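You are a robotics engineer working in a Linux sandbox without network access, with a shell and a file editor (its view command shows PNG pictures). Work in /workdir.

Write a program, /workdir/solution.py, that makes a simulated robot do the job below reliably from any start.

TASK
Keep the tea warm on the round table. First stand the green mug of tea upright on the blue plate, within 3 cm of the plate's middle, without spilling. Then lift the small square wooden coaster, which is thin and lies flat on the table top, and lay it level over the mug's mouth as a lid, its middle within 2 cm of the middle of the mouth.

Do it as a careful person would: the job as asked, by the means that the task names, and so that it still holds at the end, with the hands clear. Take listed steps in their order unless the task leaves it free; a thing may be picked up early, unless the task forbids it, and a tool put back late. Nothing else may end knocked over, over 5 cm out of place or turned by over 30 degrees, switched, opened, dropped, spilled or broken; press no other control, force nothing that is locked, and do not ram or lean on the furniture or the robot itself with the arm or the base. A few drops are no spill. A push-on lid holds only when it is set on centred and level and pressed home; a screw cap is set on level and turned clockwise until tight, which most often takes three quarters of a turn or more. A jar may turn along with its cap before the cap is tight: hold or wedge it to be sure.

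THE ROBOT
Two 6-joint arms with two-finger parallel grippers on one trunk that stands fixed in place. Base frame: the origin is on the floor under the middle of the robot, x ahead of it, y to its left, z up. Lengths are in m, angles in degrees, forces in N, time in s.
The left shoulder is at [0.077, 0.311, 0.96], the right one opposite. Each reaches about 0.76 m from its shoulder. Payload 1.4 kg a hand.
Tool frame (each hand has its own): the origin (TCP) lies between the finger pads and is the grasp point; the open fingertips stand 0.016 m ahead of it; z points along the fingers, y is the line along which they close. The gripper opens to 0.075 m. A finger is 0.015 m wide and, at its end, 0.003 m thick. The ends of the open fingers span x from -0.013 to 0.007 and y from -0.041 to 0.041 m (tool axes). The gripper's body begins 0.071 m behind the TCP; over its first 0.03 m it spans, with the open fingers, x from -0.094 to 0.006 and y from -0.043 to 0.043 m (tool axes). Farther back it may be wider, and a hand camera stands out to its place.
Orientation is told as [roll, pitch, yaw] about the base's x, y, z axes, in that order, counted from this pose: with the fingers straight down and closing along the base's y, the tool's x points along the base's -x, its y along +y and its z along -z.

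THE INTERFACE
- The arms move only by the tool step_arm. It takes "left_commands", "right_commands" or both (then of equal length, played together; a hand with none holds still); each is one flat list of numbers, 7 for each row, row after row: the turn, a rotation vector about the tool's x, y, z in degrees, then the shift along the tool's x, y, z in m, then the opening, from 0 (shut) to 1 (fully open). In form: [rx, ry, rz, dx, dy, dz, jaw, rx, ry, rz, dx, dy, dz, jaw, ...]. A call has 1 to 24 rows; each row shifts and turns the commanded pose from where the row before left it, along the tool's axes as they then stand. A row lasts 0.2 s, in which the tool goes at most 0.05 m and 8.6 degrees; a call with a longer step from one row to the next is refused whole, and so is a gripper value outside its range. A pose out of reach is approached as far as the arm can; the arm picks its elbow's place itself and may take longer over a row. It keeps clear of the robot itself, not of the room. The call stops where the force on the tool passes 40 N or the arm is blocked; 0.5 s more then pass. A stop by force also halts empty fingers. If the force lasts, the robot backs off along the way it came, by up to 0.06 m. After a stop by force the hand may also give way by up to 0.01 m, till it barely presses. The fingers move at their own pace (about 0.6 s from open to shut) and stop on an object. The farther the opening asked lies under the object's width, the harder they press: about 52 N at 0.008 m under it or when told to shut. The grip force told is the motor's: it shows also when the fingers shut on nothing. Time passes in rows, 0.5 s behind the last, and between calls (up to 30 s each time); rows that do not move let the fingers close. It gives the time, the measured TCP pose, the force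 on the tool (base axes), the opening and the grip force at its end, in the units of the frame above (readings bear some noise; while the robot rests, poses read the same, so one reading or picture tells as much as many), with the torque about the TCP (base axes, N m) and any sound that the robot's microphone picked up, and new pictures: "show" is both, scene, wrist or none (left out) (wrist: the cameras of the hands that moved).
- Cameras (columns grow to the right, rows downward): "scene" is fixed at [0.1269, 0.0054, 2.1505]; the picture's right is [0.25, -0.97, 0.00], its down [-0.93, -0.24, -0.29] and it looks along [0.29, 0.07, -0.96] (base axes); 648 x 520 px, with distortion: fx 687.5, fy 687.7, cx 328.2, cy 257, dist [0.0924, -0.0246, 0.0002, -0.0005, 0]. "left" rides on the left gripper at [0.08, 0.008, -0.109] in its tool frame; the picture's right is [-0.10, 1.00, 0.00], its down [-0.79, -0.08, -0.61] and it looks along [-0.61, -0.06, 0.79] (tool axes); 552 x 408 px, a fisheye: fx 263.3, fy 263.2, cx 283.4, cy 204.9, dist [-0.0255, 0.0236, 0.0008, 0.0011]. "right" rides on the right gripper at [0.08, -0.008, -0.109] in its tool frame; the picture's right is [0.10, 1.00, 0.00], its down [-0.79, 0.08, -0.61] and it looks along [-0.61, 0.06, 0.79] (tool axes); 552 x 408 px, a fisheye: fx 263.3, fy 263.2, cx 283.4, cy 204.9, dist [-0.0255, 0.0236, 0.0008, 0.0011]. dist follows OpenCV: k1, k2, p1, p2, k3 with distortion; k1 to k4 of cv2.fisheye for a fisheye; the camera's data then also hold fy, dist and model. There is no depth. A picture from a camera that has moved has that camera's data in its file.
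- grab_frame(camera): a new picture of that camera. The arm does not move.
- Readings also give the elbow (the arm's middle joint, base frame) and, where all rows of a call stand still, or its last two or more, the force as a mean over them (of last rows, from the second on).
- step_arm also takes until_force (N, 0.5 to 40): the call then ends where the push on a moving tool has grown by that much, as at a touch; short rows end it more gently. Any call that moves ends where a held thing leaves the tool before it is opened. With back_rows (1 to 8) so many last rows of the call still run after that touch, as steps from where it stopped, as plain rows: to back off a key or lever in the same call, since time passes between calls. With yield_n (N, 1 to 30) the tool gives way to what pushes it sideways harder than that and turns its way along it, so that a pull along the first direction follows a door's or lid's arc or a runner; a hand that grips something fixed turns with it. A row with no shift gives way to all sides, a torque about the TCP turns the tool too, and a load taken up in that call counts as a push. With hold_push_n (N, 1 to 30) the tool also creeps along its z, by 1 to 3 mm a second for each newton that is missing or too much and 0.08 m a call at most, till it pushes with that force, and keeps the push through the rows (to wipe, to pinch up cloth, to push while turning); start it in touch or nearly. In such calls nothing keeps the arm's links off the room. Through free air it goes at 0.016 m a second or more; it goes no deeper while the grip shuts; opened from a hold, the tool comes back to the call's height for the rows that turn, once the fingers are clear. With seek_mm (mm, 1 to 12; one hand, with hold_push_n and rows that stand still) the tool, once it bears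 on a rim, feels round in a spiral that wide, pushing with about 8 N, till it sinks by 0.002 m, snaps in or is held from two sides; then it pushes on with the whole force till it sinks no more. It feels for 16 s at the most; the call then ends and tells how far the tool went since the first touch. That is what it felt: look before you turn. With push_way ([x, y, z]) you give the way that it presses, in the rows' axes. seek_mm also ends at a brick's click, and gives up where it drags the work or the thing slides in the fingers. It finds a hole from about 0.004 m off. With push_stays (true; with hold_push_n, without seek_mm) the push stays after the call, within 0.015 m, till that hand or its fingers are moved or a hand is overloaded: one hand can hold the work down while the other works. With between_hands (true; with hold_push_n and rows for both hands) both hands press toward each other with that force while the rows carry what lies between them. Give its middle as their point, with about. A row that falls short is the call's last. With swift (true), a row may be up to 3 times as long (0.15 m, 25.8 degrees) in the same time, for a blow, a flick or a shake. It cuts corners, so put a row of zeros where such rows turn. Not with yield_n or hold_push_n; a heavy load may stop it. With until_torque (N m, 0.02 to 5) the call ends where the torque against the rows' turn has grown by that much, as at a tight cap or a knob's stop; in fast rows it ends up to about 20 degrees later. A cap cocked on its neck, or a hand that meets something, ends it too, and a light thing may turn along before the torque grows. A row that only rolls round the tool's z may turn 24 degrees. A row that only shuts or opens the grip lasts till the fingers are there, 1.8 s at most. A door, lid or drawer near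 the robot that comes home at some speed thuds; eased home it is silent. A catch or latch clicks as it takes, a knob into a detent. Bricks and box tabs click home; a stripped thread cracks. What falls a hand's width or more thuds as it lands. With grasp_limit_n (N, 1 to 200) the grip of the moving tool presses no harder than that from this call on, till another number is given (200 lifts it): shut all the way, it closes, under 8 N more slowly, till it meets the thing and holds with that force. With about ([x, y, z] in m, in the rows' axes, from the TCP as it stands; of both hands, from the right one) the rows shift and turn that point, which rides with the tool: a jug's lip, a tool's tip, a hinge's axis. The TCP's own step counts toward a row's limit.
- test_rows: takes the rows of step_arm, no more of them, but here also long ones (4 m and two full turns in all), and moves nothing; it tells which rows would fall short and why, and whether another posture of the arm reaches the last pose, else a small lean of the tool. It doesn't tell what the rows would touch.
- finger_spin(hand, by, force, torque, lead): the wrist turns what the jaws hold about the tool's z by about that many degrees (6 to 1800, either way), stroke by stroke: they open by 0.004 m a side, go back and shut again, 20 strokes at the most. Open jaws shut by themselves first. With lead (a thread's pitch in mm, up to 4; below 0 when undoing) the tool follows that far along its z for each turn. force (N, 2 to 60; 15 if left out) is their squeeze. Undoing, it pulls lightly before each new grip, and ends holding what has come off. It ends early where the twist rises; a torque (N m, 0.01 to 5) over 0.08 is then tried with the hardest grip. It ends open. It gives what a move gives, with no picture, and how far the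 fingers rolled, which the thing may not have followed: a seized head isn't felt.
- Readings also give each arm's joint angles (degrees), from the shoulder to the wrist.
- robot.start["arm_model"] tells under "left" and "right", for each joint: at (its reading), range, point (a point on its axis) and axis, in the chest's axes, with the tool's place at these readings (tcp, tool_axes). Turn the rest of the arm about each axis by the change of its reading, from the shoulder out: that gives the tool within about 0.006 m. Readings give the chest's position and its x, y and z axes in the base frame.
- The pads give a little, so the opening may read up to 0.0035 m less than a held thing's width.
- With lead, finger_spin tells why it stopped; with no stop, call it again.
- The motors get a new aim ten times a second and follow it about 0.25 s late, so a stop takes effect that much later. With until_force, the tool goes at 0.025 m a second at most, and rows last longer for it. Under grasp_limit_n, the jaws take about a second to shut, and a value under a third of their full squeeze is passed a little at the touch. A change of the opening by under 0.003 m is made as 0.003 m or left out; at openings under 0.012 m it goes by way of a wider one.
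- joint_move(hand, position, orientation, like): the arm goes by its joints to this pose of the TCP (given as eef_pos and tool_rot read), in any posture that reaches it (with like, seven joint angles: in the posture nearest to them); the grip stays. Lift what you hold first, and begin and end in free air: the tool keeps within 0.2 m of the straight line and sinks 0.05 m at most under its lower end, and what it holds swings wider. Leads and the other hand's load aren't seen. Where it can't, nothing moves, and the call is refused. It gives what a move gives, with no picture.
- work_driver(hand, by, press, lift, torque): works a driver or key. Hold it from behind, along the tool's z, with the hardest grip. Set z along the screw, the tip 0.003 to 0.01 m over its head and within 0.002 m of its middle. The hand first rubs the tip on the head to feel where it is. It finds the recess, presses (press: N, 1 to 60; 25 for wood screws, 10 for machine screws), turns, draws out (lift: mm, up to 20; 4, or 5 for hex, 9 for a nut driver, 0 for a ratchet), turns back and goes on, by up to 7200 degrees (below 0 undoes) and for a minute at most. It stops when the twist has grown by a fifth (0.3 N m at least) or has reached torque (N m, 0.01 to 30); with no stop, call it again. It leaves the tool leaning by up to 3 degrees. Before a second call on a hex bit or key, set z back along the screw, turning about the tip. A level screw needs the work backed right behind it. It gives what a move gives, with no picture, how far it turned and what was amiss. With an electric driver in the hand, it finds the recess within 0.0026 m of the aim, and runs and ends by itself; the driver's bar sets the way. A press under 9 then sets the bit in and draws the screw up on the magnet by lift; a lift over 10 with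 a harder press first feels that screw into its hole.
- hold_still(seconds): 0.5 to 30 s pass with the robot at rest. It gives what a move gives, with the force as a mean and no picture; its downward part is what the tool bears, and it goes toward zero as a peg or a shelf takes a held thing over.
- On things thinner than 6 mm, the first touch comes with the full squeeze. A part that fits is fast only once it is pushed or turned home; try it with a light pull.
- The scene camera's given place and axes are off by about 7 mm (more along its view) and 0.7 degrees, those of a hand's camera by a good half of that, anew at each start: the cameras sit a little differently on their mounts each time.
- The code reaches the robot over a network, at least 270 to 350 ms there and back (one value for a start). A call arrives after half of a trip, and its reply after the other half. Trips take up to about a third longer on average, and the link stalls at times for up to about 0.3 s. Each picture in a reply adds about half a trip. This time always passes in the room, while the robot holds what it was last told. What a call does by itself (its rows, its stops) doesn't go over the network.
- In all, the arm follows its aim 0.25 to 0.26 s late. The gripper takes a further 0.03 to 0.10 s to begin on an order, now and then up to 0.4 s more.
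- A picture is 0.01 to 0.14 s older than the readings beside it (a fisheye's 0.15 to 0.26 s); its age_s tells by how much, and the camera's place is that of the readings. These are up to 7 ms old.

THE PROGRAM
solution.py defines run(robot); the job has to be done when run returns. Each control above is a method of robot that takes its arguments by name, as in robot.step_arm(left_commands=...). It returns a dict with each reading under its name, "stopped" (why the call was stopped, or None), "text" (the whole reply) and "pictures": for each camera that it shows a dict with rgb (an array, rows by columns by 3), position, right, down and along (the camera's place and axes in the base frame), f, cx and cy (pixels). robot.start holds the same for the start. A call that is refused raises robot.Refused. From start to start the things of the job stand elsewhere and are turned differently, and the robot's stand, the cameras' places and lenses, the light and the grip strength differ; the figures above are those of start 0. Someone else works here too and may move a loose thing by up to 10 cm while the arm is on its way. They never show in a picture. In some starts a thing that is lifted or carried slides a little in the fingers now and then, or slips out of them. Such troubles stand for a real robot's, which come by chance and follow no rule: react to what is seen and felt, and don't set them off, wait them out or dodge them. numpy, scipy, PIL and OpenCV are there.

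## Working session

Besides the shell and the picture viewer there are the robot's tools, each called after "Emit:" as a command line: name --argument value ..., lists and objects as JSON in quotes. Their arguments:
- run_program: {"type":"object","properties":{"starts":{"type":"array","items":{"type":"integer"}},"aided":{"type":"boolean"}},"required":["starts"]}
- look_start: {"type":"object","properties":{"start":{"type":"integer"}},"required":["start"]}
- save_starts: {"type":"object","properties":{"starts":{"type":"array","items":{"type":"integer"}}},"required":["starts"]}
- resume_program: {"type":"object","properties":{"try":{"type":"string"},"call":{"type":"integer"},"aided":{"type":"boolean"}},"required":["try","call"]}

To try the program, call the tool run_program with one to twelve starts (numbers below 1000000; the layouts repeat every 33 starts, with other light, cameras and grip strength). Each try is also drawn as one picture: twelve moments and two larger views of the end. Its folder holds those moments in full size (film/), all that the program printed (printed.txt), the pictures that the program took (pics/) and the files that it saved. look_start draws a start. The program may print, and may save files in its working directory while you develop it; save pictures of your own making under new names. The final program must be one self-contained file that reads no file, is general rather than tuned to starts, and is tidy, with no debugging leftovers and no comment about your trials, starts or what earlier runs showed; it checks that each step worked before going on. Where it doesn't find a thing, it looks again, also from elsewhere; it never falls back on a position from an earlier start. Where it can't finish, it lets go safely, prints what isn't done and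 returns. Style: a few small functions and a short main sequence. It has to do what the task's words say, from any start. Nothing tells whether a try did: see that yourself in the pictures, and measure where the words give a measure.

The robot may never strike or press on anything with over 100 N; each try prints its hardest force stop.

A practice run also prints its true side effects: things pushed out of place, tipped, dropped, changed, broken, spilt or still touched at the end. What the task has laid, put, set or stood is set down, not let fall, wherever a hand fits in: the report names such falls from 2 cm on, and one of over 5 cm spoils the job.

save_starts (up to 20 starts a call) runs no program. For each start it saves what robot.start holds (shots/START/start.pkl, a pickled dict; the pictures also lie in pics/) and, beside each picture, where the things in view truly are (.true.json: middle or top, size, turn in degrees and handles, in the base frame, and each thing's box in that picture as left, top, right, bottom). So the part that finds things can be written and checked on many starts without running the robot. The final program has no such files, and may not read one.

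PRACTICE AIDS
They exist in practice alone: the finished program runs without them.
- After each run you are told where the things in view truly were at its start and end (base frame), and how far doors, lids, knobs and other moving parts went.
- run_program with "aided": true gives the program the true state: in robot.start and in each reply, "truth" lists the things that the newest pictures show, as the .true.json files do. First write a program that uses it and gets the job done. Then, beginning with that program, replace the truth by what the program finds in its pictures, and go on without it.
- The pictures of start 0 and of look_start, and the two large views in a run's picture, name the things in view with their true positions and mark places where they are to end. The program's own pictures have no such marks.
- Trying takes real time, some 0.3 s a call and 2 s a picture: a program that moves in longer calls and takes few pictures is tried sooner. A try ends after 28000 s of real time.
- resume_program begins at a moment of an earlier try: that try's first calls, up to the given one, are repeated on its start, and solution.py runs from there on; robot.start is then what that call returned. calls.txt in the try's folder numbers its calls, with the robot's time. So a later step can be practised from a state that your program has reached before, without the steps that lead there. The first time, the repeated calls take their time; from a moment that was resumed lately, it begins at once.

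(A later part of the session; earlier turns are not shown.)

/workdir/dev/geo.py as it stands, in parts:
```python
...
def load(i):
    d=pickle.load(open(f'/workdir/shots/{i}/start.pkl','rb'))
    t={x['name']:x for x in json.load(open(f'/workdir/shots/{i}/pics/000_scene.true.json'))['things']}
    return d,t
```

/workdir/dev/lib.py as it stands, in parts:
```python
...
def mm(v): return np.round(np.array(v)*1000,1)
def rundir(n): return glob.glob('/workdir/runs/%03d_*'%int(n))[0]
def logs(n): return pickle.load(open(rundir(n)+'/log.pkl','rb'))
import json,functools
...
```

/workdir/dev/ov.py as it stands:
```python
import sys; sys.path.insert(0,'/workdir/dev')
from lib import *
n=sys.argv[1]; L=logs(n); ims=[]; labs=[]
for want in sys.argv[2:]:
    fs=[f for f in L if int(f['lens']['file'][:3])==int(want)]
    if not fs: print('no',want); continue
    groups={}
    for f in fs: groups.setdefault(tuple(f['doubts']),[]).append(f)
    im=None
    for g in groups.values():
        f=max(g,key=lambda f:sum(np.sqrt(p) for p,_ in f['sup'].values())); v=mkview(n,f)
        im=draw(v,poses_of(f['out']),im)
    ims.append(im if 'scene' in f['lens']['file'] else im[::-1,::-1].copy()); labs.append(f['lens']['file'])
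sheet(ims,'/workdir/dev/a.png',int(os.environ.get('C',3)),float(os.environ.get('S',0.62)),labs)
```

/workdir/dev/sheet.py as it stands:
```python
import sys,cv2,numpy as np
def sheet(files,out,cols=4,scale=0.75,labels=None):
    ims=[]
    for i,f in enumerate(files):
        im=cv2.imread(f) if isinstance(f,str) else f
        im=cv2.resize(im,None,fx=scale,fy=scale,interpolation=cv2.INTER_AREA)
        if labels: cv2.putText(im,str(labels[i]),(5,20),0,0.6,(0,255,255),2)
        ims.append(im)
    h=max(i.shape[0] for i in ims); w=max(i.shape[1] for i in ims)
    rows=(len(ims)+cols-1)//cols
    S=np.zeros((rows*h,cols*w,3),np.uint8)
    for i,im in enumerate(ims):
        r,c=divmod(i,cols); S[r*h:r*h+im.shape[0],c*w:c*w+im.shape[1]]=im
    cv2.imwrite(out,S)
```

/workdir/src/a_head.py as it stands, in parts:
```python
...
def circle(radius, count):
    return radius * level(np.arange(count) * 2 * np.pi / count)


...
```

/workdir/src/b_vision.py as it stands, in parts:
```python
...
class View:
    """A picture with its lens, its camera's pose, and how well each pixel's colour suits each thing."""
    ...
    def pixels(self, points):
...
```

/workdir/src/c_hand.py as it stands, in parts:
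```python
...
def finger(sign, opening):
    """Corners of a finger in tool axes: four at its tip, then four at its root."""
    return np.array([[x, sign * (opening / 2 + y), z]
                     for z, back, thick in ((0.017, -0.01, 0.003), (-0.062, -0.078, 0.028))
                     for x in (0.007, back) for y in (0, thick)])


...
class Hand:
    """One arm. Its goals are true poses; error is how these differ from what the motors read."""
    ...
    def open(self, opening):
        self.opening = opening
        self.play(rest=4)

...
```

```bash
cd /workdir && python3 - <<'E'
s=open('dev/lib.py').read()
s=s.replace("def rundir(n): return glob.glob('/workdir/runs/%03d_*'%int(n))[0]","def rundir(n):\n    a,*b=str(n).split('_'); return glob.glob('/workdir/runs/%03d_start%s'%(int(a),b[0] if b else '*'))[0]")
open('dev/lib.py','w').write(s)
E
cut -c1-230 runs/015_start9/printed.txt | sed -n 1,48p | sed 's/ trim.*//'; echo; grep -v "^ *[0-9]* t" runs/015_start17/printed.txt | cut -c1-230 | sed -n 1,40p
```

```text
  1 t2 l withdraw/travel/drive [ 329  431 1030] miss [-1  1  0] F [-0.2, -0.5, -1.1] gap 0.0750
  2 t5 r withdraw/travel/drive [ 331 -431 1028] miss [ 1 -1 -2] F [1.6, -0.3, 0.7] gap 0.0750
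SURVEY {'table': ([1011, -6, 780], 0), 'plate': ([730, -66, 780], 0), 'mug': ([641, 182, 780], -90), 'coaster': ([573, -278, 780], 83)} inset 73 t322/0.96 p75/1.00 m24/0.88 c42/0.88
TRUTH {'green mug': ([0.642, 0.15, 0.826], -90.0, 0), 'waffle plate': ([0.73, -0.082, 0.786], -100.0, None), 'wooden coaster': ([0.573, -0.295, 0.783], 173.0, 0)}
  4 t10 l take_mug/travel/drive [618 222 975] miss [-3  0  2] F [-8.2, 1.3, -3.0] gap 0.0400
   look 005_left mug err [-12  25   3] [ 2.1 -2.6 -4.4] chg [-12  25   3] miss [-15  25   5] [ 2.  -2.6 -4.6] t108/0.46 p63/0.97 m111/0.90 c2/0.16|t119/0.49 p65/1.00 m94/0.77 c6/0.32  
  6 t14 l steer/move/drive [647 217 909] miss [1 0 1] F [-13.1, 3.2, -3.0] gap 0.0400
   look 007_left mug err [-12  26   1] [ 1.9 -2.2 -4.3] chg [ 0  0 -2] miss [1 1 0] [-0.2  0.  -0.1] t117/0.73 p61/0.96 m90/0.67 c0/0.00|t117/0.73 p62/0.96 m90/0.68 c0/0.00  
  8 t17 l steer/move/drive [647 218 863] miss [1 1 1] F [4.7, -0.6, 2.6] gap 0.0400
   look 009_left mug err [-12  26   2] [ 1.9 -2.3 -4.1] chg [0 0 1] miss [0 1 1] [-0.  -0.   0.3] t114/0.91 p49/0.96 m79/0.71 c0/0.00|t115/0.91 p50/0.99 m79/0.72 c0/0.00  
 10 t20 l take_mug/pinch/open [647 217 863] miss [1 0 0] F [0.9, -0.4, 2.3] gap 0.0070
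 11 t22 l take_mug/pinch/relax [647 217 863] miss [0 0 0] F [-3.0, 0.5, 0.1] gap 0.0070
 12 t23 l bear/move/drive [648 216 864] miss [ 1 -1  1] F [15.5, -2.3, -0.5] gap 0.0070
 13 t25 l steer/move/drive [643 219 888] miss [ -3   2 -15] F [8.1, -1.9, -5.7] gap 0.0070
   look 014_left plate err [-17  20  -2] [ 1.9 -2.1 -3.2] chg [-6 -6 -4] miss [ -9  -5 -18] [0.5 1.8 1.1] t114/0.73 p58/1.00 c0/0.00|t117/0.76 p57/1.00 c0/0.00|m75/0.78|m64/0.90 held [642 171 803] tilt [-1.1 -0.5] grip [ 42 -40  7
 15 t28 l steer/move/drive [637 223 905] miss [-1 -1  4] F [-14.1, 1.3, -8.5] gap 0.0070
   look 016_left plate err [-19  17  -1] [ 1.9 -2.5 -3.2] chg [-2 -3  0] miss [-3 -3  4] [-0.  -0.5 -0. ] t135/0.76 p56/1.00 c0/0.00|t135/0.76 p56/1.01 c0/0.00|m74/0.77|m73/0.77 held [639 179 824] tilt [-0.5 -0. ] grip [ 42 -40  7
 17 t33 l steer/move/drive [577  60 897] miss [ 1 -3  7] F [2.8, -0.5, -4.1] gap 0.0070
   look 018_left plate err [-12  26   1] [ 1.5 -1.5 -4.8] chg [8 9 2] miss [8 5 9] [-0.5  0.7 -1.8] t143/0.70 p14/0.70 c21/0.48|t145/0.72 p14/0.72 c21/0.48|m74/0.78|m74/0.78 held [585  27 819] tilt [0.7 0.6] grip [ 42 -40  70] 
 19 t36 l steer/move/drive [574  65 879] miss [ -2   2 -12] F [-4.7, 3.1, -6.6] gap 0.0070
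   look 020_left plate err [-12  25   0] [ 1.5 -1.1 -4.9] chg [ 0  0 -1] miss [ -2   1 -12] [ 0.6  1.2 -0.3] t163/0.77 p8/0.56 c20/0.49|t165/0.78 p8/0.56 c21/0.50|m74/0.77|m73/0.77 held [575  24 797] tilt [ 1.1 -0.7] grip [ 42 -40
 21 t38 l steer/move/drive [576  65 891] miss [0 1 0] F [-1.1, 1.7, -6.8] gap 0.0070
   look 022_left plate err [-12  25   0] [ 1.7 -1.2 -4.9] chg [0 0 0] miss [0 1 0] [0.  0.1 0.1] t162/0.80 p12/0.78 c21/0.50|t160/0.79 p12/0.78 c21/0.49|m74/0.77|m73/0.76 held [579  22 810] tilt [0.  0.1] grip [ 42 -40  70] 
 23 t41 l steer/move/drive [574  65 874] miss [-2  2  2] F [8.8, -4.7, -2.2] gap 0.0070
   look 024_left plate err [-12  25   1] [ 1.6 -1.2 -4.8] chg [1 0 1] miss [-2  1  1] [0.2 0.  0.3] t156/0.76 p9/0.79 c21/0.52|t158/0.77 p9/0.79 c20/0.51|m74/0.77|m74/0.77 held [577  24 793] tilt [-0.2 -0.5] grip [ 42 -40  70] 
 25 t44 l set_down/move/drive [574  64 864] miss [0 0 3] F [3.6, -1.9, -2.2] gap 0.0070
 26 t46 l bear/move/drive [574  65 863] miss [0 1 3] F [2.8, -0.2, 0.2] gap 0.0070
   look 027_left plate err [-12  24   2] [ 1.4 -1.4 -4.8] chg [ 0 -1  1] miss [0 0 3] [-0.1 -0.2  0. ] t152/0.79 p9/1.00 c23/0.61|t150/0.78 p9/1.00 c23/0.61|m72/0.76|m72/0.75 held [578  23 783] tilt [-0.4 -0.3] grip [ 42 -40  70] 
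 28 t48 l set_down/let_go/relax [574  65 864] miss [0 0 0] F [4.4, -2.9, 0.7] gap 0.0070
 29 t50 l set_down/let_go/open [574  65 864] miss [0 0 0] F [3.7, -2.2, -0.2] gap 0.0400
 30 t52 l let_go/move/drive [575  66 920] miss [ 0  1 -4] F [-9.3, 5.7, -2.6] gap 0.0400
 31 t57 l withdraw/travel/drive [ 332  430 1030] miss [2 0 0] F [4.2, 2.2, 3.4] gap 0.0400
SURVEY {'table': ([1011, -6, 780], 0), 'plate': ([730, -66, 780], 0), 'mug': ([578, 21, 780], -69), 'coaster': ([573, -278, 780], 83)} inset 73 p75/1.00 m26/0.92 c43/0.89
TRUTH {'green mug': ([0.585, -0.01, 0.826], -71.0, 0), 'waffle plate': ([0.73, -0.082, 0.786], -100.0, None), 'wooden coaster': ([0.573, -0.295, 0.783], 173.0, 0)}
 33 t62 l take_mug/travel/drive [565  64 973] miss [-3  0  2] F [0.9, -0.4, 1.3] gap 0.0400
   look 034_left mug err [-10  23   1] [ 1.8 -2.8 -4.6] chg [ 2 -1 -1] miss [-2 -1  1] [ 0.3 -1.4 -0.1] t130/0.59 p55/0.75 m84/0.74 c28/0.67|t127/0.58 p55/0.75 m87/0.77 c28/0.67  
 35 t65 l steer/move/drive [594  51 913] miss [ 1 -2  6] F [-4.3, 1.1, 0.1] gap 0.0400
   look 036_left mug err [-10  22   1] [ 1.9 -2.8 -4.7] chg [ 0 -1  0] miss [ 1 -3  5] [-0.  -0.7 -0.3] t94/0.64 p40/0.68 m74/0.59 c20/0.45|t92/0.63 p40/0.69 m74/0.59 c20/0.46  
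 37 t69 l steer/move/drive [591  55 860] miss [-3  2 -2] F [0.2, -0.2, 2.3] gap 0.0400
   look 038_left mug err [-9 23 -1] [ 1.5 -3.  -4.8] chg [ 1  0 -1] miss [-2  2 -4] [-0.2  0.2  0.2] t67/0.64 p12/0.88 m53/0.67 c17/0.41|t66/0.62 p12/0.89 m53/0.67 c17/0.42  
 39 t71 l steer/move/drive [594  54 861] miss [ 1  1 -1] F [2.5, -1.7, 0.3] gap 0.0400
   look 040_left mug err [-8 23 -1] [ 1.4 -3.  -4.8] chg [1 1 0] miss [ 1  1 -2] [ 0.   0.2 -0.1] t64/0.58 p14/0.88 m59/0.72 c17/0.40|t63/0.57 p14/0.88 m58/0.71 c17/0.40  
 41 t75 l take_mug/pinch/open [595  51 862] miss [ 1 -2 -1] F [0.9, -0.1, 1.7] gap 0.0066
 42 t76 l take_mug/pinch/relax [594  51 862] miss [0 0 0] F [0.6, -1.0, -0.4] gap 0.0066
 43 t78 l bear/move/drive [595  50 863] miss [ 0 -1  1] F [-3.1, 1.5, -3.6] gap 0.0066
 44 t80 l steer/move/drive [590  55 891] miss [ -3   2 -11] F [4.5, -2.2, -6.2] gap 0.0066
   look 045_left plate err [-10  26   1] [ 2.  -2.4 -4.8] chg [-2  3  2] miss [-5  5 -9] [1.2 2.  0.1] t88/0.63 p19/0.89 c18/0.43|t88/0.63 p18/0.83 c18/0.43|m70/0.94|m69/0.94 held [581  20 812] tilt [-0.3 -2. ] grip [ 47 -38  67] 
 46 t83 l steer/move/drive [585  63 895] miss [-2  0 -5] F [7.8, -4.0, -4.0] gap 0.0066

SURVEY {'table': ([1049, -78, 780], 0), 'plate': ([638, -73, 780], 0), 'mug': ([596, 152, 780], -90), 'coaster': ([653, -254, 780], 34)} inset 156 t246/0.85 p75/1.00 m25/0.89 c42/0.89
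TRUTH {'green mug': ([0.607, 0.138, 0.826], -90.0, 0), 'waffle plate': ([0.65, -0.07, 0.786], -90.0, None), 'wooden coaster': ([0.667, -0.251, 0.783], -146.0, 0)}
   look 005_left mug err [-12  -3   1] [ 1.9 -1.3 -0. ] chg [-12  -3   1] miss [-13  -3   2] [ 2.1 -1.3 -0.4] t109/0.79 p61/1.00 m66/0.73 c22/0.66|t109/0.80 p61/1.00 m66/0.73 c22/0.66  
   look 007_left mug err [-14  -5   1] [ 2.  -1.2  0.3] chg [-1 -2 -1] miss [-1 -1  0] [0.4 0.1 0.3] t109/0.80 p44/0.97 m50/0.84 c11/0.47|t109/0.80 p44/0.98 m50/0.83 c11/0.47  
   look 009_left mug err [-15  -4   2] [ 2.  -1.1  0.4] chg [-1  1  2] miss [-2  1  0] [0.1 0.3 0.1] t116/0.77 p47/0.95 m60/0.78 c1/0.05|t116/0.76 p47/0.95 m57/0.75 c1/0.05  
   look 014_left plate err [-16  -6  -1] [ 2.3 -0.8  0.6] chg [-2 -2 -3] miss [ -5  -1 -14] [0.7 1.9 0.3] t132/0.84 p48/0.95 c9/0.36|t132/0.84 p48/0.94 c9/0.36|m54/0.78|m57/0.83 held [591 151 806] tilt [-0.2 -1.4] grip [ 81 -35  4
   look 016_left plate err [-16  -7  -1] [ 2.3 -0.8  0.6] chg [ 0 -1 -1] miss [-2  1 -5] [ 0.4  0.4 -0. ] t143/0.88 p48/0.93 c10/0.38|t143/0.88 p48/0.93 c11/0.42|m56/0.80|m57/0.82 held [594 153 815] tilt [-0.7  0. ] grip [ 80 -35 
   look 018_left plate err [-16  -2  -2] [ 2.4 -1.3 -0.1] chg [ 0  5 -1] miss [-1  5  5] [-0.  -0.5 -0.7] t59/0.69 p34/0.99 c30/0.54|t59/0.70 p34/1.00 c30/0.54|m51/0.73|m52/0.74 held [638 -68 821] tilt [-0.6 -0.7] grip [ 80 -35  4
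   look 020_left plate err [-15  -1  -2] [ 2.4 -1.3 -0.1] chg [1 1 0] miss [0 2 1] [ 0.3  0.3 -0. ] t50/0.63 p42/0.84 c22/0.47|t50/0.63 p42/0.84 c22/0.47|m53/0.76|m54/0.77 held [637 -70 799] tilt [ 0.7 -0.8] grip [ 81 -35  41] 
   look 023_left plate err [-16  -3  -1] [ 2.2 -1.5 -0.2] chg [ 0 -2  1] miss [ 1 -1  2] [-0.2 -0.4 -0.2] t42/0.57 p44/0.90 c19/0.42|t42/0.57 p44/0.90 c19/0.42|m57/0.81|m58/0.82 held [639 -72 788] tilt [ 0.5 -0.3] grip [ 81 -35  4
SURVEY {'table': ([1049, -78, 780], 0), 'plate': ([638, -73, 780], 0), 'mug': ([642, -74, 786], -102), 'coaster': ([653, -254, 780], 34)} inset 156 p75/1.00 m25/0.85 c42/0.89
TRUTH {'green mug': ([0.65, -0.087, 0.832], -103.0, 0), 'waffle plate': ([0.65, -0.07, 0.786], -90.0, None), 'wooden coaster': ([0.667, -0.251, 0.783], -146.0, 0)}
   look 030_right coaster err [-17   2   1] [ 0.4  0.1 -1.4] chg [-17   2   1] miss [-17   2   3] [ 0.4 -0.1 -0.9] t122/0.88 p42/0.96 m66/0.62 c72/0.95|t122/0.87 p43/0.97 m66/0.62 c73/0.96  
   look 032_right coaster err [-17   2   1] [ 0.4  0.1 -1.4] chg [0 0 0] miss [0 1 0] [-0.  -0.1 -0.1] t95/0.79 p36/0.95 m46/0.98 c0/0.00|t92/0.78 p36/0.95 m46/0.98 c0/0.00  
Setback: the right hand doesn't see the coaster where it was
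SURVEY {'table': ([1049, -78, 780], 0), 'plate': ([638, -73, 780], 0), 'mug': ([642, -74, 786], -102), 'coaster': ([579, -242, 780], 31)} inset 91 p75/1.00 m25/0.86 c39/0.81
TRUTH {'green mug': ([0.65, -0.087, 0.832], -103.0, 0), 'waffle plate': ([0.65, -0.07, 0.786], -90.0, None), 'wooden coaster': ([0.591, -0.24, 0.783], -148.0, 0)}
   look 038_right coaster err [-16   1   2] [ 0.2  0.1 -1.3] chg [ 1 -1  1] miss [0 0 2] [ 0.  -0.   0.3] t211/0.79 p72/1.00 m73/0.65 c58/0.80|t211/0.79 p72/1.00 m73/0.65 c58/0.80  
   look 040_right coaster err [-16   0   2] [ 0.2  0.2 -1.2] chg [-1 -1  0] miss [-2 -1 -1] [-0.1  0.3  0.1] t159/0.85 p67/0.93 m37/0.51 c69/0.88|t159/0.85 p67/0.93 m37/0.51 c69/0.88  
   look 044_right table err [-16  -1   3] [ 0.1  0.2 -0.6] chg [ 0 -1  1] miss [5 0 1] [ 0.1 -1.1  0.5] t122/0.61 p51/1.00 m37/0.68 c67/0.94|t125/0.62 p51/1.00 m35/0.66 c68/0.95  inset 44.2
   look 046_right table err [-17  -2   3] [ 0.1  0.2 -0.6] chg [-1 -1  0] miss [5 0 1] [ 0.3 -1.5 -0. ] t122/0.61 p47/0.98 m29/0.56 c69/0.97|t121/0.61 p47/0.98 m29/0.57 c70/0.98  inset 28.4
   look 048_right table err [-17  -3   4] [ 0.1  0.1 -0.7] chg [ 0 -1  0] miss [5 0 1] [ 0.2 -1.2 -0. ] t122/0.61 p47/1.00 m27/0.55 c69/0.97|t121/0.60 p47/1.00 m26/0.54 c70/0.98  inset 24.2
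SURVEY {'table': ([1049, -78, 780], 0), 'plate': ([638, -73, 780], 0), 'mug': ([642, -74, 786], -102), 'coaster': ([512, -250, 780], 31)} inset 25 p75/1.00 m24/0.83 c45/0.94
TRUTH {'green mug': ([0.65, -0.087, 0.832], -103.0, 0), 'waffle plate': ([0.65, -0.07, 0.786], -90.0, None), 'wooden coaster': ([0.525, -0.247, 0.783], -149.0, 0)}
   look 055_left coaster err [-23   0  -2] [ 1.8 -1.5  0.1] chg [-7  3 -1] miss [-8  4 -3] [0.1 0.3 0.3] t45/0.38 p0/0.00 m23/0.85 c69/0.98|t47/0.40 p0/0.00 m23/0.85 c69/0.98  
   look 057_left coaster err [-23   0  -3] [ 1.7 -1.4  0.2] chg [0 0 0] miss [1 0 3] [-0.2  0.2  0.5] t21/0.25 p16/1.04 m13/0.81 c54/0.92|t21/0.25 p16/1.04 m13/0.81 c54/0.92  
   look 059_left coaster err [-23   0  -3] [ 1.7 -1.4  0.2] chg [0 0 0] miss [ 0 -1  1] [-0.2 -0.2  0. ] t23/0.39 p0/0.00 m2/0.13 c34/0.50|t22/0.40 p0/0.00 m15/0.71 c26/0.38  
Setback: the left hand doesn't see the coaster where it was
SURVEY {'table': ([1049, -78, 780], 0), 'plate': ([638, -73, 780], 0), 'mug': ([642, -74, 786], -102), 'coaster': ([512, -250, 780], 30)} inset 25 p75/1.00 m25/0.86 c45/0.94
TRUTH {'green mug': ([0.65, -0.087, 0.832], -103.0, 0), 'waffle plate': ([0.65, -0.07, 0.786], -90.0, None), 'wooden coaster': ([0.525, -0.247, 0.783], -149.0, 0)}
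   look 068_left coaster err [-24   0  -2] [ 1.8 -1.5  0.3] chg [-1  0  1] miss [-3  0  0] [0.5 0.1 0.1] t66/0.54 p0/0.00 m14/0.69 c70/0.98|t66/0.54 p0/0.00 m14/0.65 c70/0.98  
   look 070_left coaster err [-23   0  -3] [ 1.8 -1.3  0.1] chg [ 0  0 -1] miss [ 0 -1  2] [-0.3  0.   0. ] t18/0.21 p15/0.99 m10/0.72 c53/0.92|t18/0.21 p10/0.62 m8/0.28 c47/0.84  
   look 072_left coaster err [-23   0  -3] [ 1.8 -1.3  0.1] chg [0 0 0] miss [ 0 -2  2] [-0.3  0.1  0. ] t22/0.37 p0/0.00 m2/0.13 c38/0.56|t20/0.37 p0/0.00 m14/0.67 c24/0.36  
Setback: the left hand doesn't see the coaster where it was
SURVEY {'table': ([1049, -78, 780], 0), 'plate': ([638, -73, 780], 0), 'mug': ([642, -74, 786], -102), 'coaster': ([512, -250, 780], 31)} inset 25 p75/1.00 m25/0.88 c45/0.94
TRUTH {'green mug': ([0.65, -0.087, 0.832], -103.0, 0), 'waffle plate': ([0.65, -0.07, 0.786], -90.0, None), 'wooden coaster': ([0.525, -0.247, 0.783], -149.0, 0)}
   look 081_left coaster err [-23  -1  -3] [ 1.8 -1.5  0.3] chg [ 0 -1  0] miss [-1  1  2] [ 0.1 -0.2  0. ] t70/0.57 p0/0.00 m19/0.43 c70/0.97|t69/0.56 p0/0.00 m19/0.44 c70/0.97  
   look 083_left coaster err [-23   0  -2] [ 1.9 -1.4  0.2] chg [0 1 0] miss [0 1 2] [ 0.1  0.2 -0.1] t17/0.19 p15/1.00 m11/0.79 c53/0.91|t17/0.20 p15/0.96 m11/0.78 c53/0.91  
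   look 085_left coaster err [-23   0  -2] [ 1.9 -1.4  0.2] chg [0 0 0] miss [ 0 -1  1] [-0.2 -0.1  0.1] t21/0.36 p0/0.00 m2/0.13 c35/0.51|t20/0.36 p0/0.00 m15/0.71 c26/0.38  
Setback: the left hand doesn't see the coaster where it was
```

```bash
cd /workdir && C=3 S=0.6 python3 dev/ov.py 15_19 69 70 75 76 78 79; grep -n "pinch\|bear" runs/015_start19/printed.txt | cut -c1-150
```

```text
13: 13 t25 r take_mug/pinch/open [487 236 872] miss [-1  4  2] F [-4.2, -4.3, 1.4] gap 0.0074 trim [ 0.   0.2 -0.3  0.1  0.   0.3]  q [ 51.6  57.5 -25
14: 14 t26 r take_mug/pinch/relax [486 237 873] miss [-1  0  0] F [-0.9, -1.6, 1.1] gap 0.0074 trim [0. 0. 0. 0. 0. 0.]  q [ 51.7  57.4 -25.1  82.2  -
15: 15 t28 r bear/move/drive [490 237 877] miss [3 0 5] F [-4.4, -3.5, 0.1] gap 0.0070 trim [0. 0. 0. 0. 0. 0.]  q [ 51.5  57.3 -25.4  82.   -1.1   4.
29: 27 t49 r bear/move/drive [608 -61 879] miss [0 0 2] F [2.2, 0.5, 1.9] gap 0.0068 trim [ 0.  -0.2 -0.6 -0.5 -0.1 -0.3]  q [24.2 38.3  7.4 71.5 -1.1
42: 39 t72 r bear/move/drive [ 571 -283  803] miss [-3  0 -1] F [-1.9, 0.2, 4.4] gap 0.0000 trim [ 0.2 -0.  -0.3  0.2 -0.3  0.1]  q [  2.   41.7   1.6
65: 61 t110 r take_coaster/pinch/open [ 405 -342  801] miss [-3  4 13] F [0.4, 0.2, 2.8] gap 0.0053 trim [ 0.1 -0.1 -0.3 -0.2 -0.1  0.2]  q [-36.6  47
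66: 62 t111 r take_coaster/pinch/relax [ 406 -343  808] miss [ 1 -1  8] F [1.0, 0.7, -0.4] gap 0.0046 trim [0. 0. 0. 0. 0. 0.]  q [-36.8  46.9  48.1  
67: 63 t112 r bear/move/drive [ 405 -341  808] miss [0 1 7] F [2.3, -1.2, 1.5] gap 0.0046 trim [0. 0. 0. 0. 0. 0.]  q [-36.6  46.9  48.4  39.5  73.7  
```

View /workdir/dev/a.png

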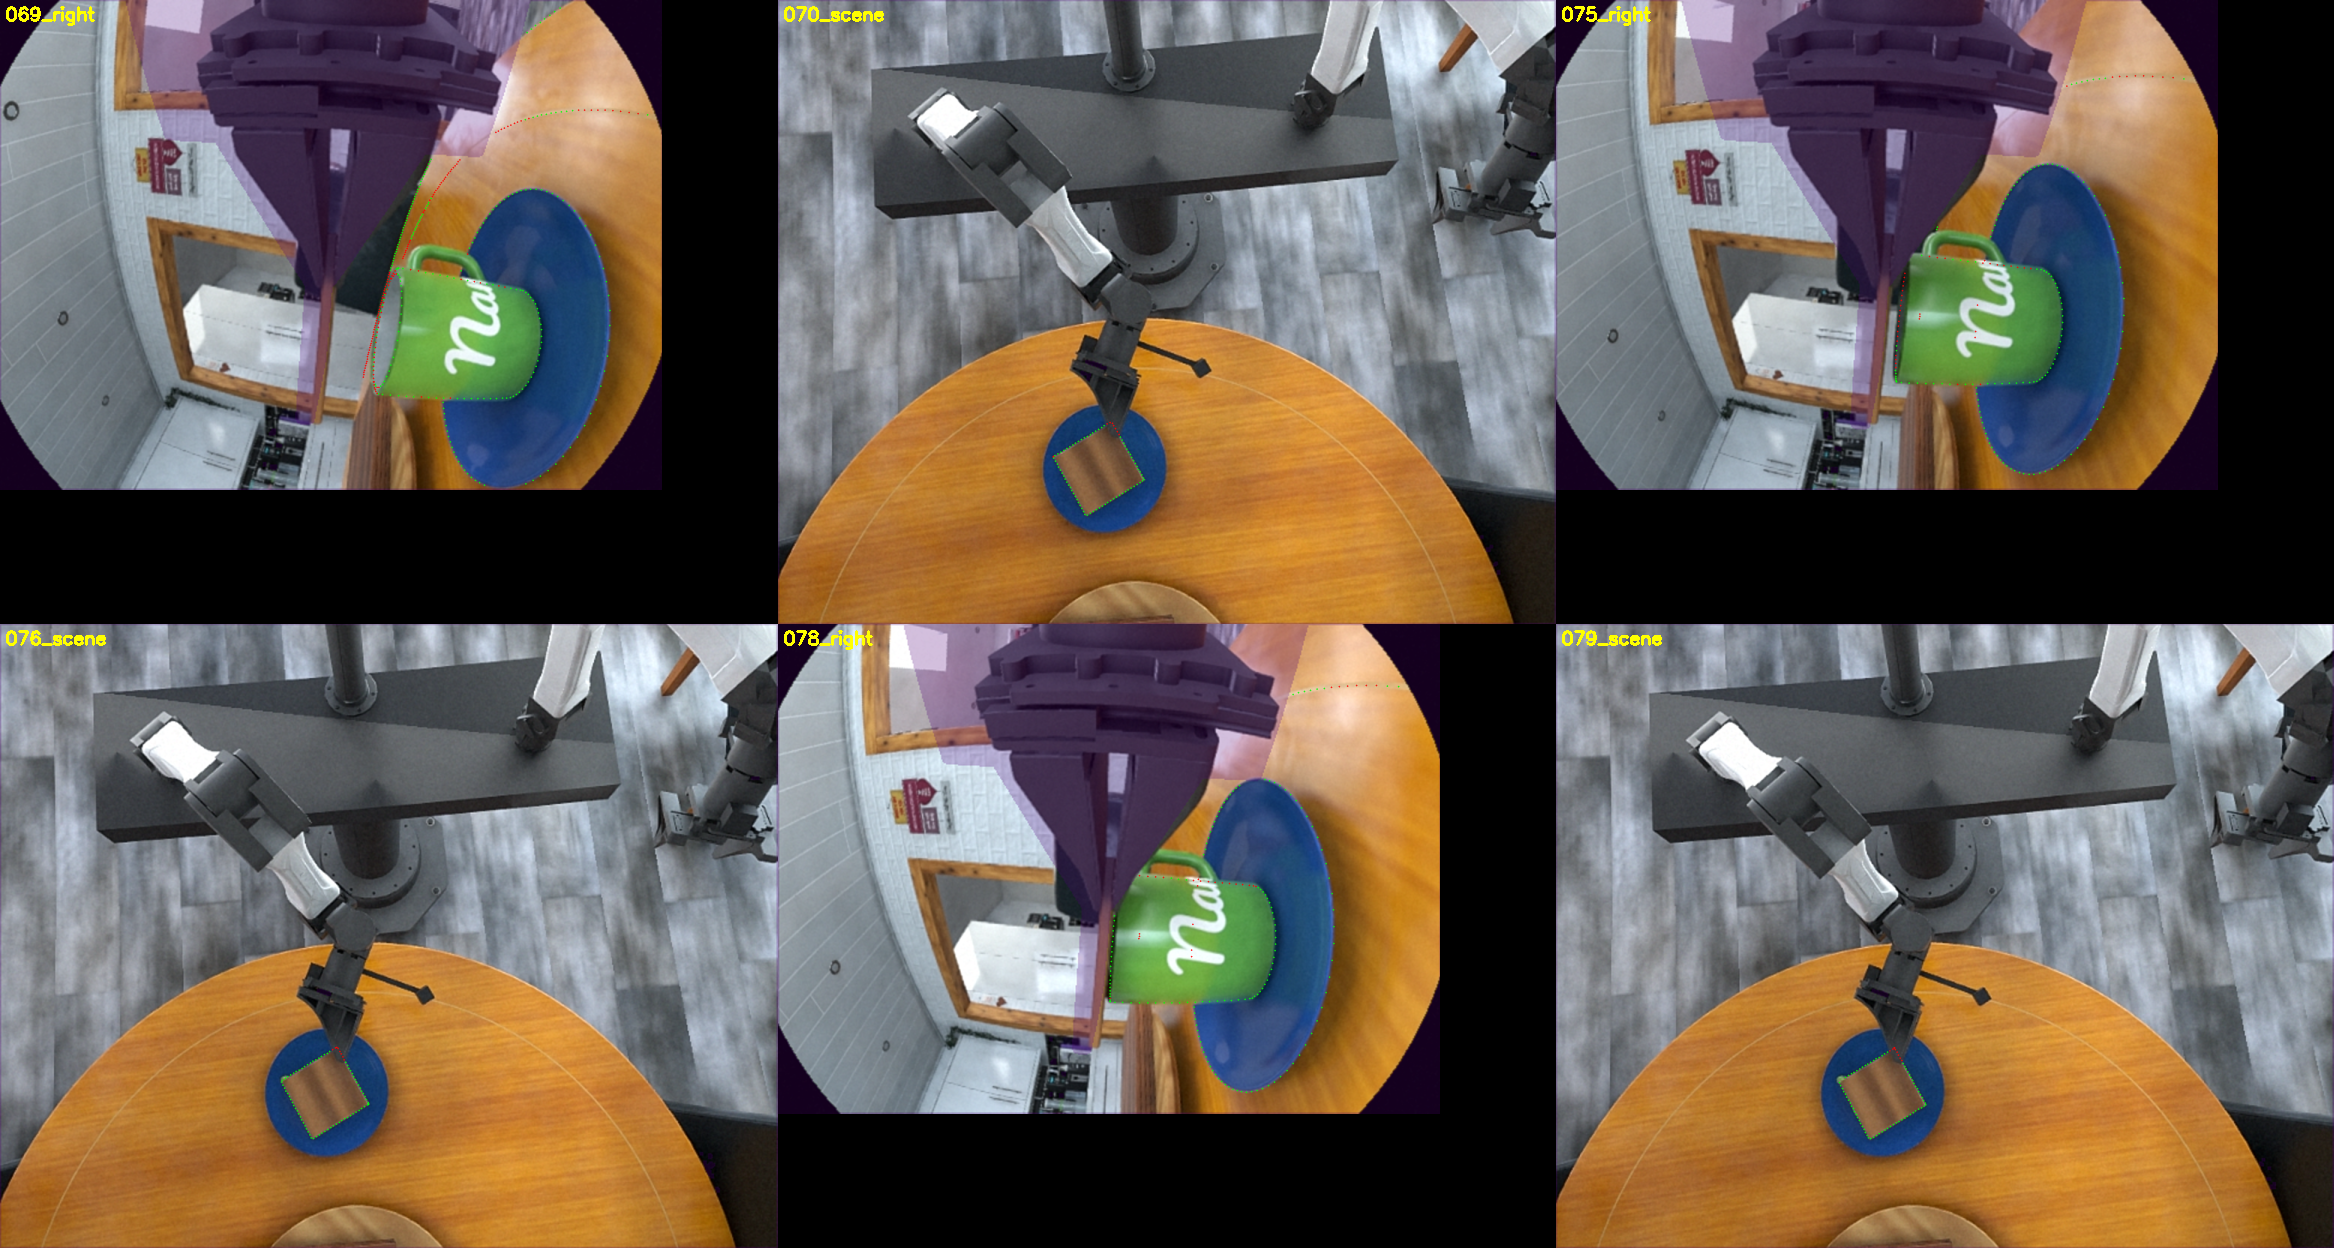

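```bash
cd /workdir && cat dev/geo.py dev/sheet.py && cat > dev/t14.py <<'E'
import sys; sys.path.insert(0,'/workdir/dev')
from lib import *
from geo import load
class R: pass
ims=[]
for i in (0,5,19,9):
    r=R(); r.start,T=load(i)
    for side in ('left','right'):
        h=Hand(r,side); v=View(r.start['pictures'][side]); 
        print(i,side,mm(h.mount.p),np.round(h.mount.R[:,2],4),np.round(h.mount.R[:,0],4),h.gap)
        v.pose=h.mount
        im=cv2.resize(np.uint8(255*(r.start['pictures'][side]['rgb'][...,::-1]/255)**0.6),None,fx=3,fy=3,interpolation=cv2.INTER_CUBIC)
        for s in (1,-1):
            c=finger(s,h.gap)
            for a,b in ((0,4),(1,5),(2,6),(3,7),(0,1),(2,3),(0,2),(1,3)):
                for px in v.pixels(np.linspace(c[a],c[b],25)): cv2.circle(im,tuple(np.int32((px+.5)*3-.5)),1,(0,255,0),-1)
        ims.append(im[3*130:3*330,3*100:3*460])
sheet(ims,'dev/a.png',2,0.9)
E
python3 dev/t14.py
```

```text
import numpy as np, cv2, pickle, json
from scipy.spatial.transform import Rotation as Rot
def cam_R(p): 
    R=np.array([p['right'],p['down'],p['along']],float).T
    u,_,v=np.linalg.svd(R); return u@v
def project(p,P,R=None,t=None):
    R=cam_R(p) if R is None else R; t=np.array(p['position']) if t is None else t
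    q=(np.asarray(P,float)-t)@R
    d=p['dist']
    if p['model']=='fisheye':
        r=np.hypot(q[...,0],q[...,1])+1e-12; th=np.arctan2(r,q[...,2])
        s=th*(1+d[0]*th**2+d[1]*th**4+d[2]*th**6+d[3]*th**8)/r
        x,y=q[...,0]*s,q[...,1]*s
    else:
        a,b=q[...,0]/q[...,2],q[...,1]/q[...,2]; r2=a*a+b*b
        k=1+d[0]*r2+d[1]*r2**2+d[4]*r2**3
        x=a*k+2*d[2]*a*b+d[3]*(r2+2*a*a); y=b*k+d[2]*(r2+2*b*b)+2*d[3]*a*b
    return np.stack([p['f']*x+p['cx'],p['fy']*y+p['cy']],-1)
def topview(p,z,x0=0.2,x1=1.1,y0=-0.7,y1=0.5,res=0.002):
    X,Y=np.meshgrid(np.arange(x1,x0,-res),np.arange(y1,y0,-res),indexing='ij')
    uv=project(p,np.stack([X,Y,np.full_like(X,z)],-1)).astype(np.float32)
    return cv2.remap(p['rgb'],uv[...,0],uv[...,1],cv2.INTER_LINEAR),X,Y
def load(i):
    d=pickle.load(open(f'/workdir/shots/{i}/start.pkl','rb'))
    t={x['name']:x for x in json.load(open(f'/workdir/shots/{i}/pics/000_scene.true.json'))['things']}
    return d,t
import sys,cv2,numpy as np
def sheet(files,out,cols=4,scale=0.75,labels=None):
    ims=[]
    for i,f in enumerate(files):
        im=cv2.imread(f) if isinstance(f,str) else f
        im=cv2.resize(im,None,fx=scale,fy=scale,interpolation=cv2.INTER_AREA)
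        if labels: cv2.putText(im,str(labels[i]),(5,20),0,0.6,(0,255,255),2)
        ims.append(im)
    h=max(i.shape[0] for i in ims); w=max(i.shape[1] for i in ims)
    rows=(len(ims)+cols-1)//cols
    S=np.zeros((rows*h,cols*w,3),np.uint8)
    for i,im in enumerate(ims):
        r,c=divmod(i,cols); S[r*h:r*h+im.shape[0],c*w:c*w+im.shape[1]]=im
    cv2.imwrite(out,S)
0 left [  80.5    8.5 -109.5] [-0.6 -0.1  0.8] [-0.1  1.  -0. ] 0.075
0 right [  79.5   -7.9 -108.6] [-0.6  0.1  0.8] [0.1 1.  0. ] 0.075
5 left [  79.4    7.6 -109.3] [-0.6 -0.1  0.8] [-0.1  1.  -0. ] 0.0749
5 right [  81.    -8.6 -108.4] [-0.6  0.1  0.8] [ 0.1  1.  -0. ] 0.0749
19 left [  79.5    7.7 -109.2] [-0.6 -0.1  0.8] [-0.1  1.   0. ] 0.075
19 right [  80.7   -8.4 -108.6] [-0.6  0.1  0.8] [0.1 1.  0. ] 0.075
9 left [  79.8    7.5 -109. ] [-0.6 -0.1  0.8] [-0.1  1.  -0. ] 0.075
9 right [  80.8   -7.3 -108.8] [-0.6  0.1  0.8] [ 0.1  1.  -0. ] 0.075
```

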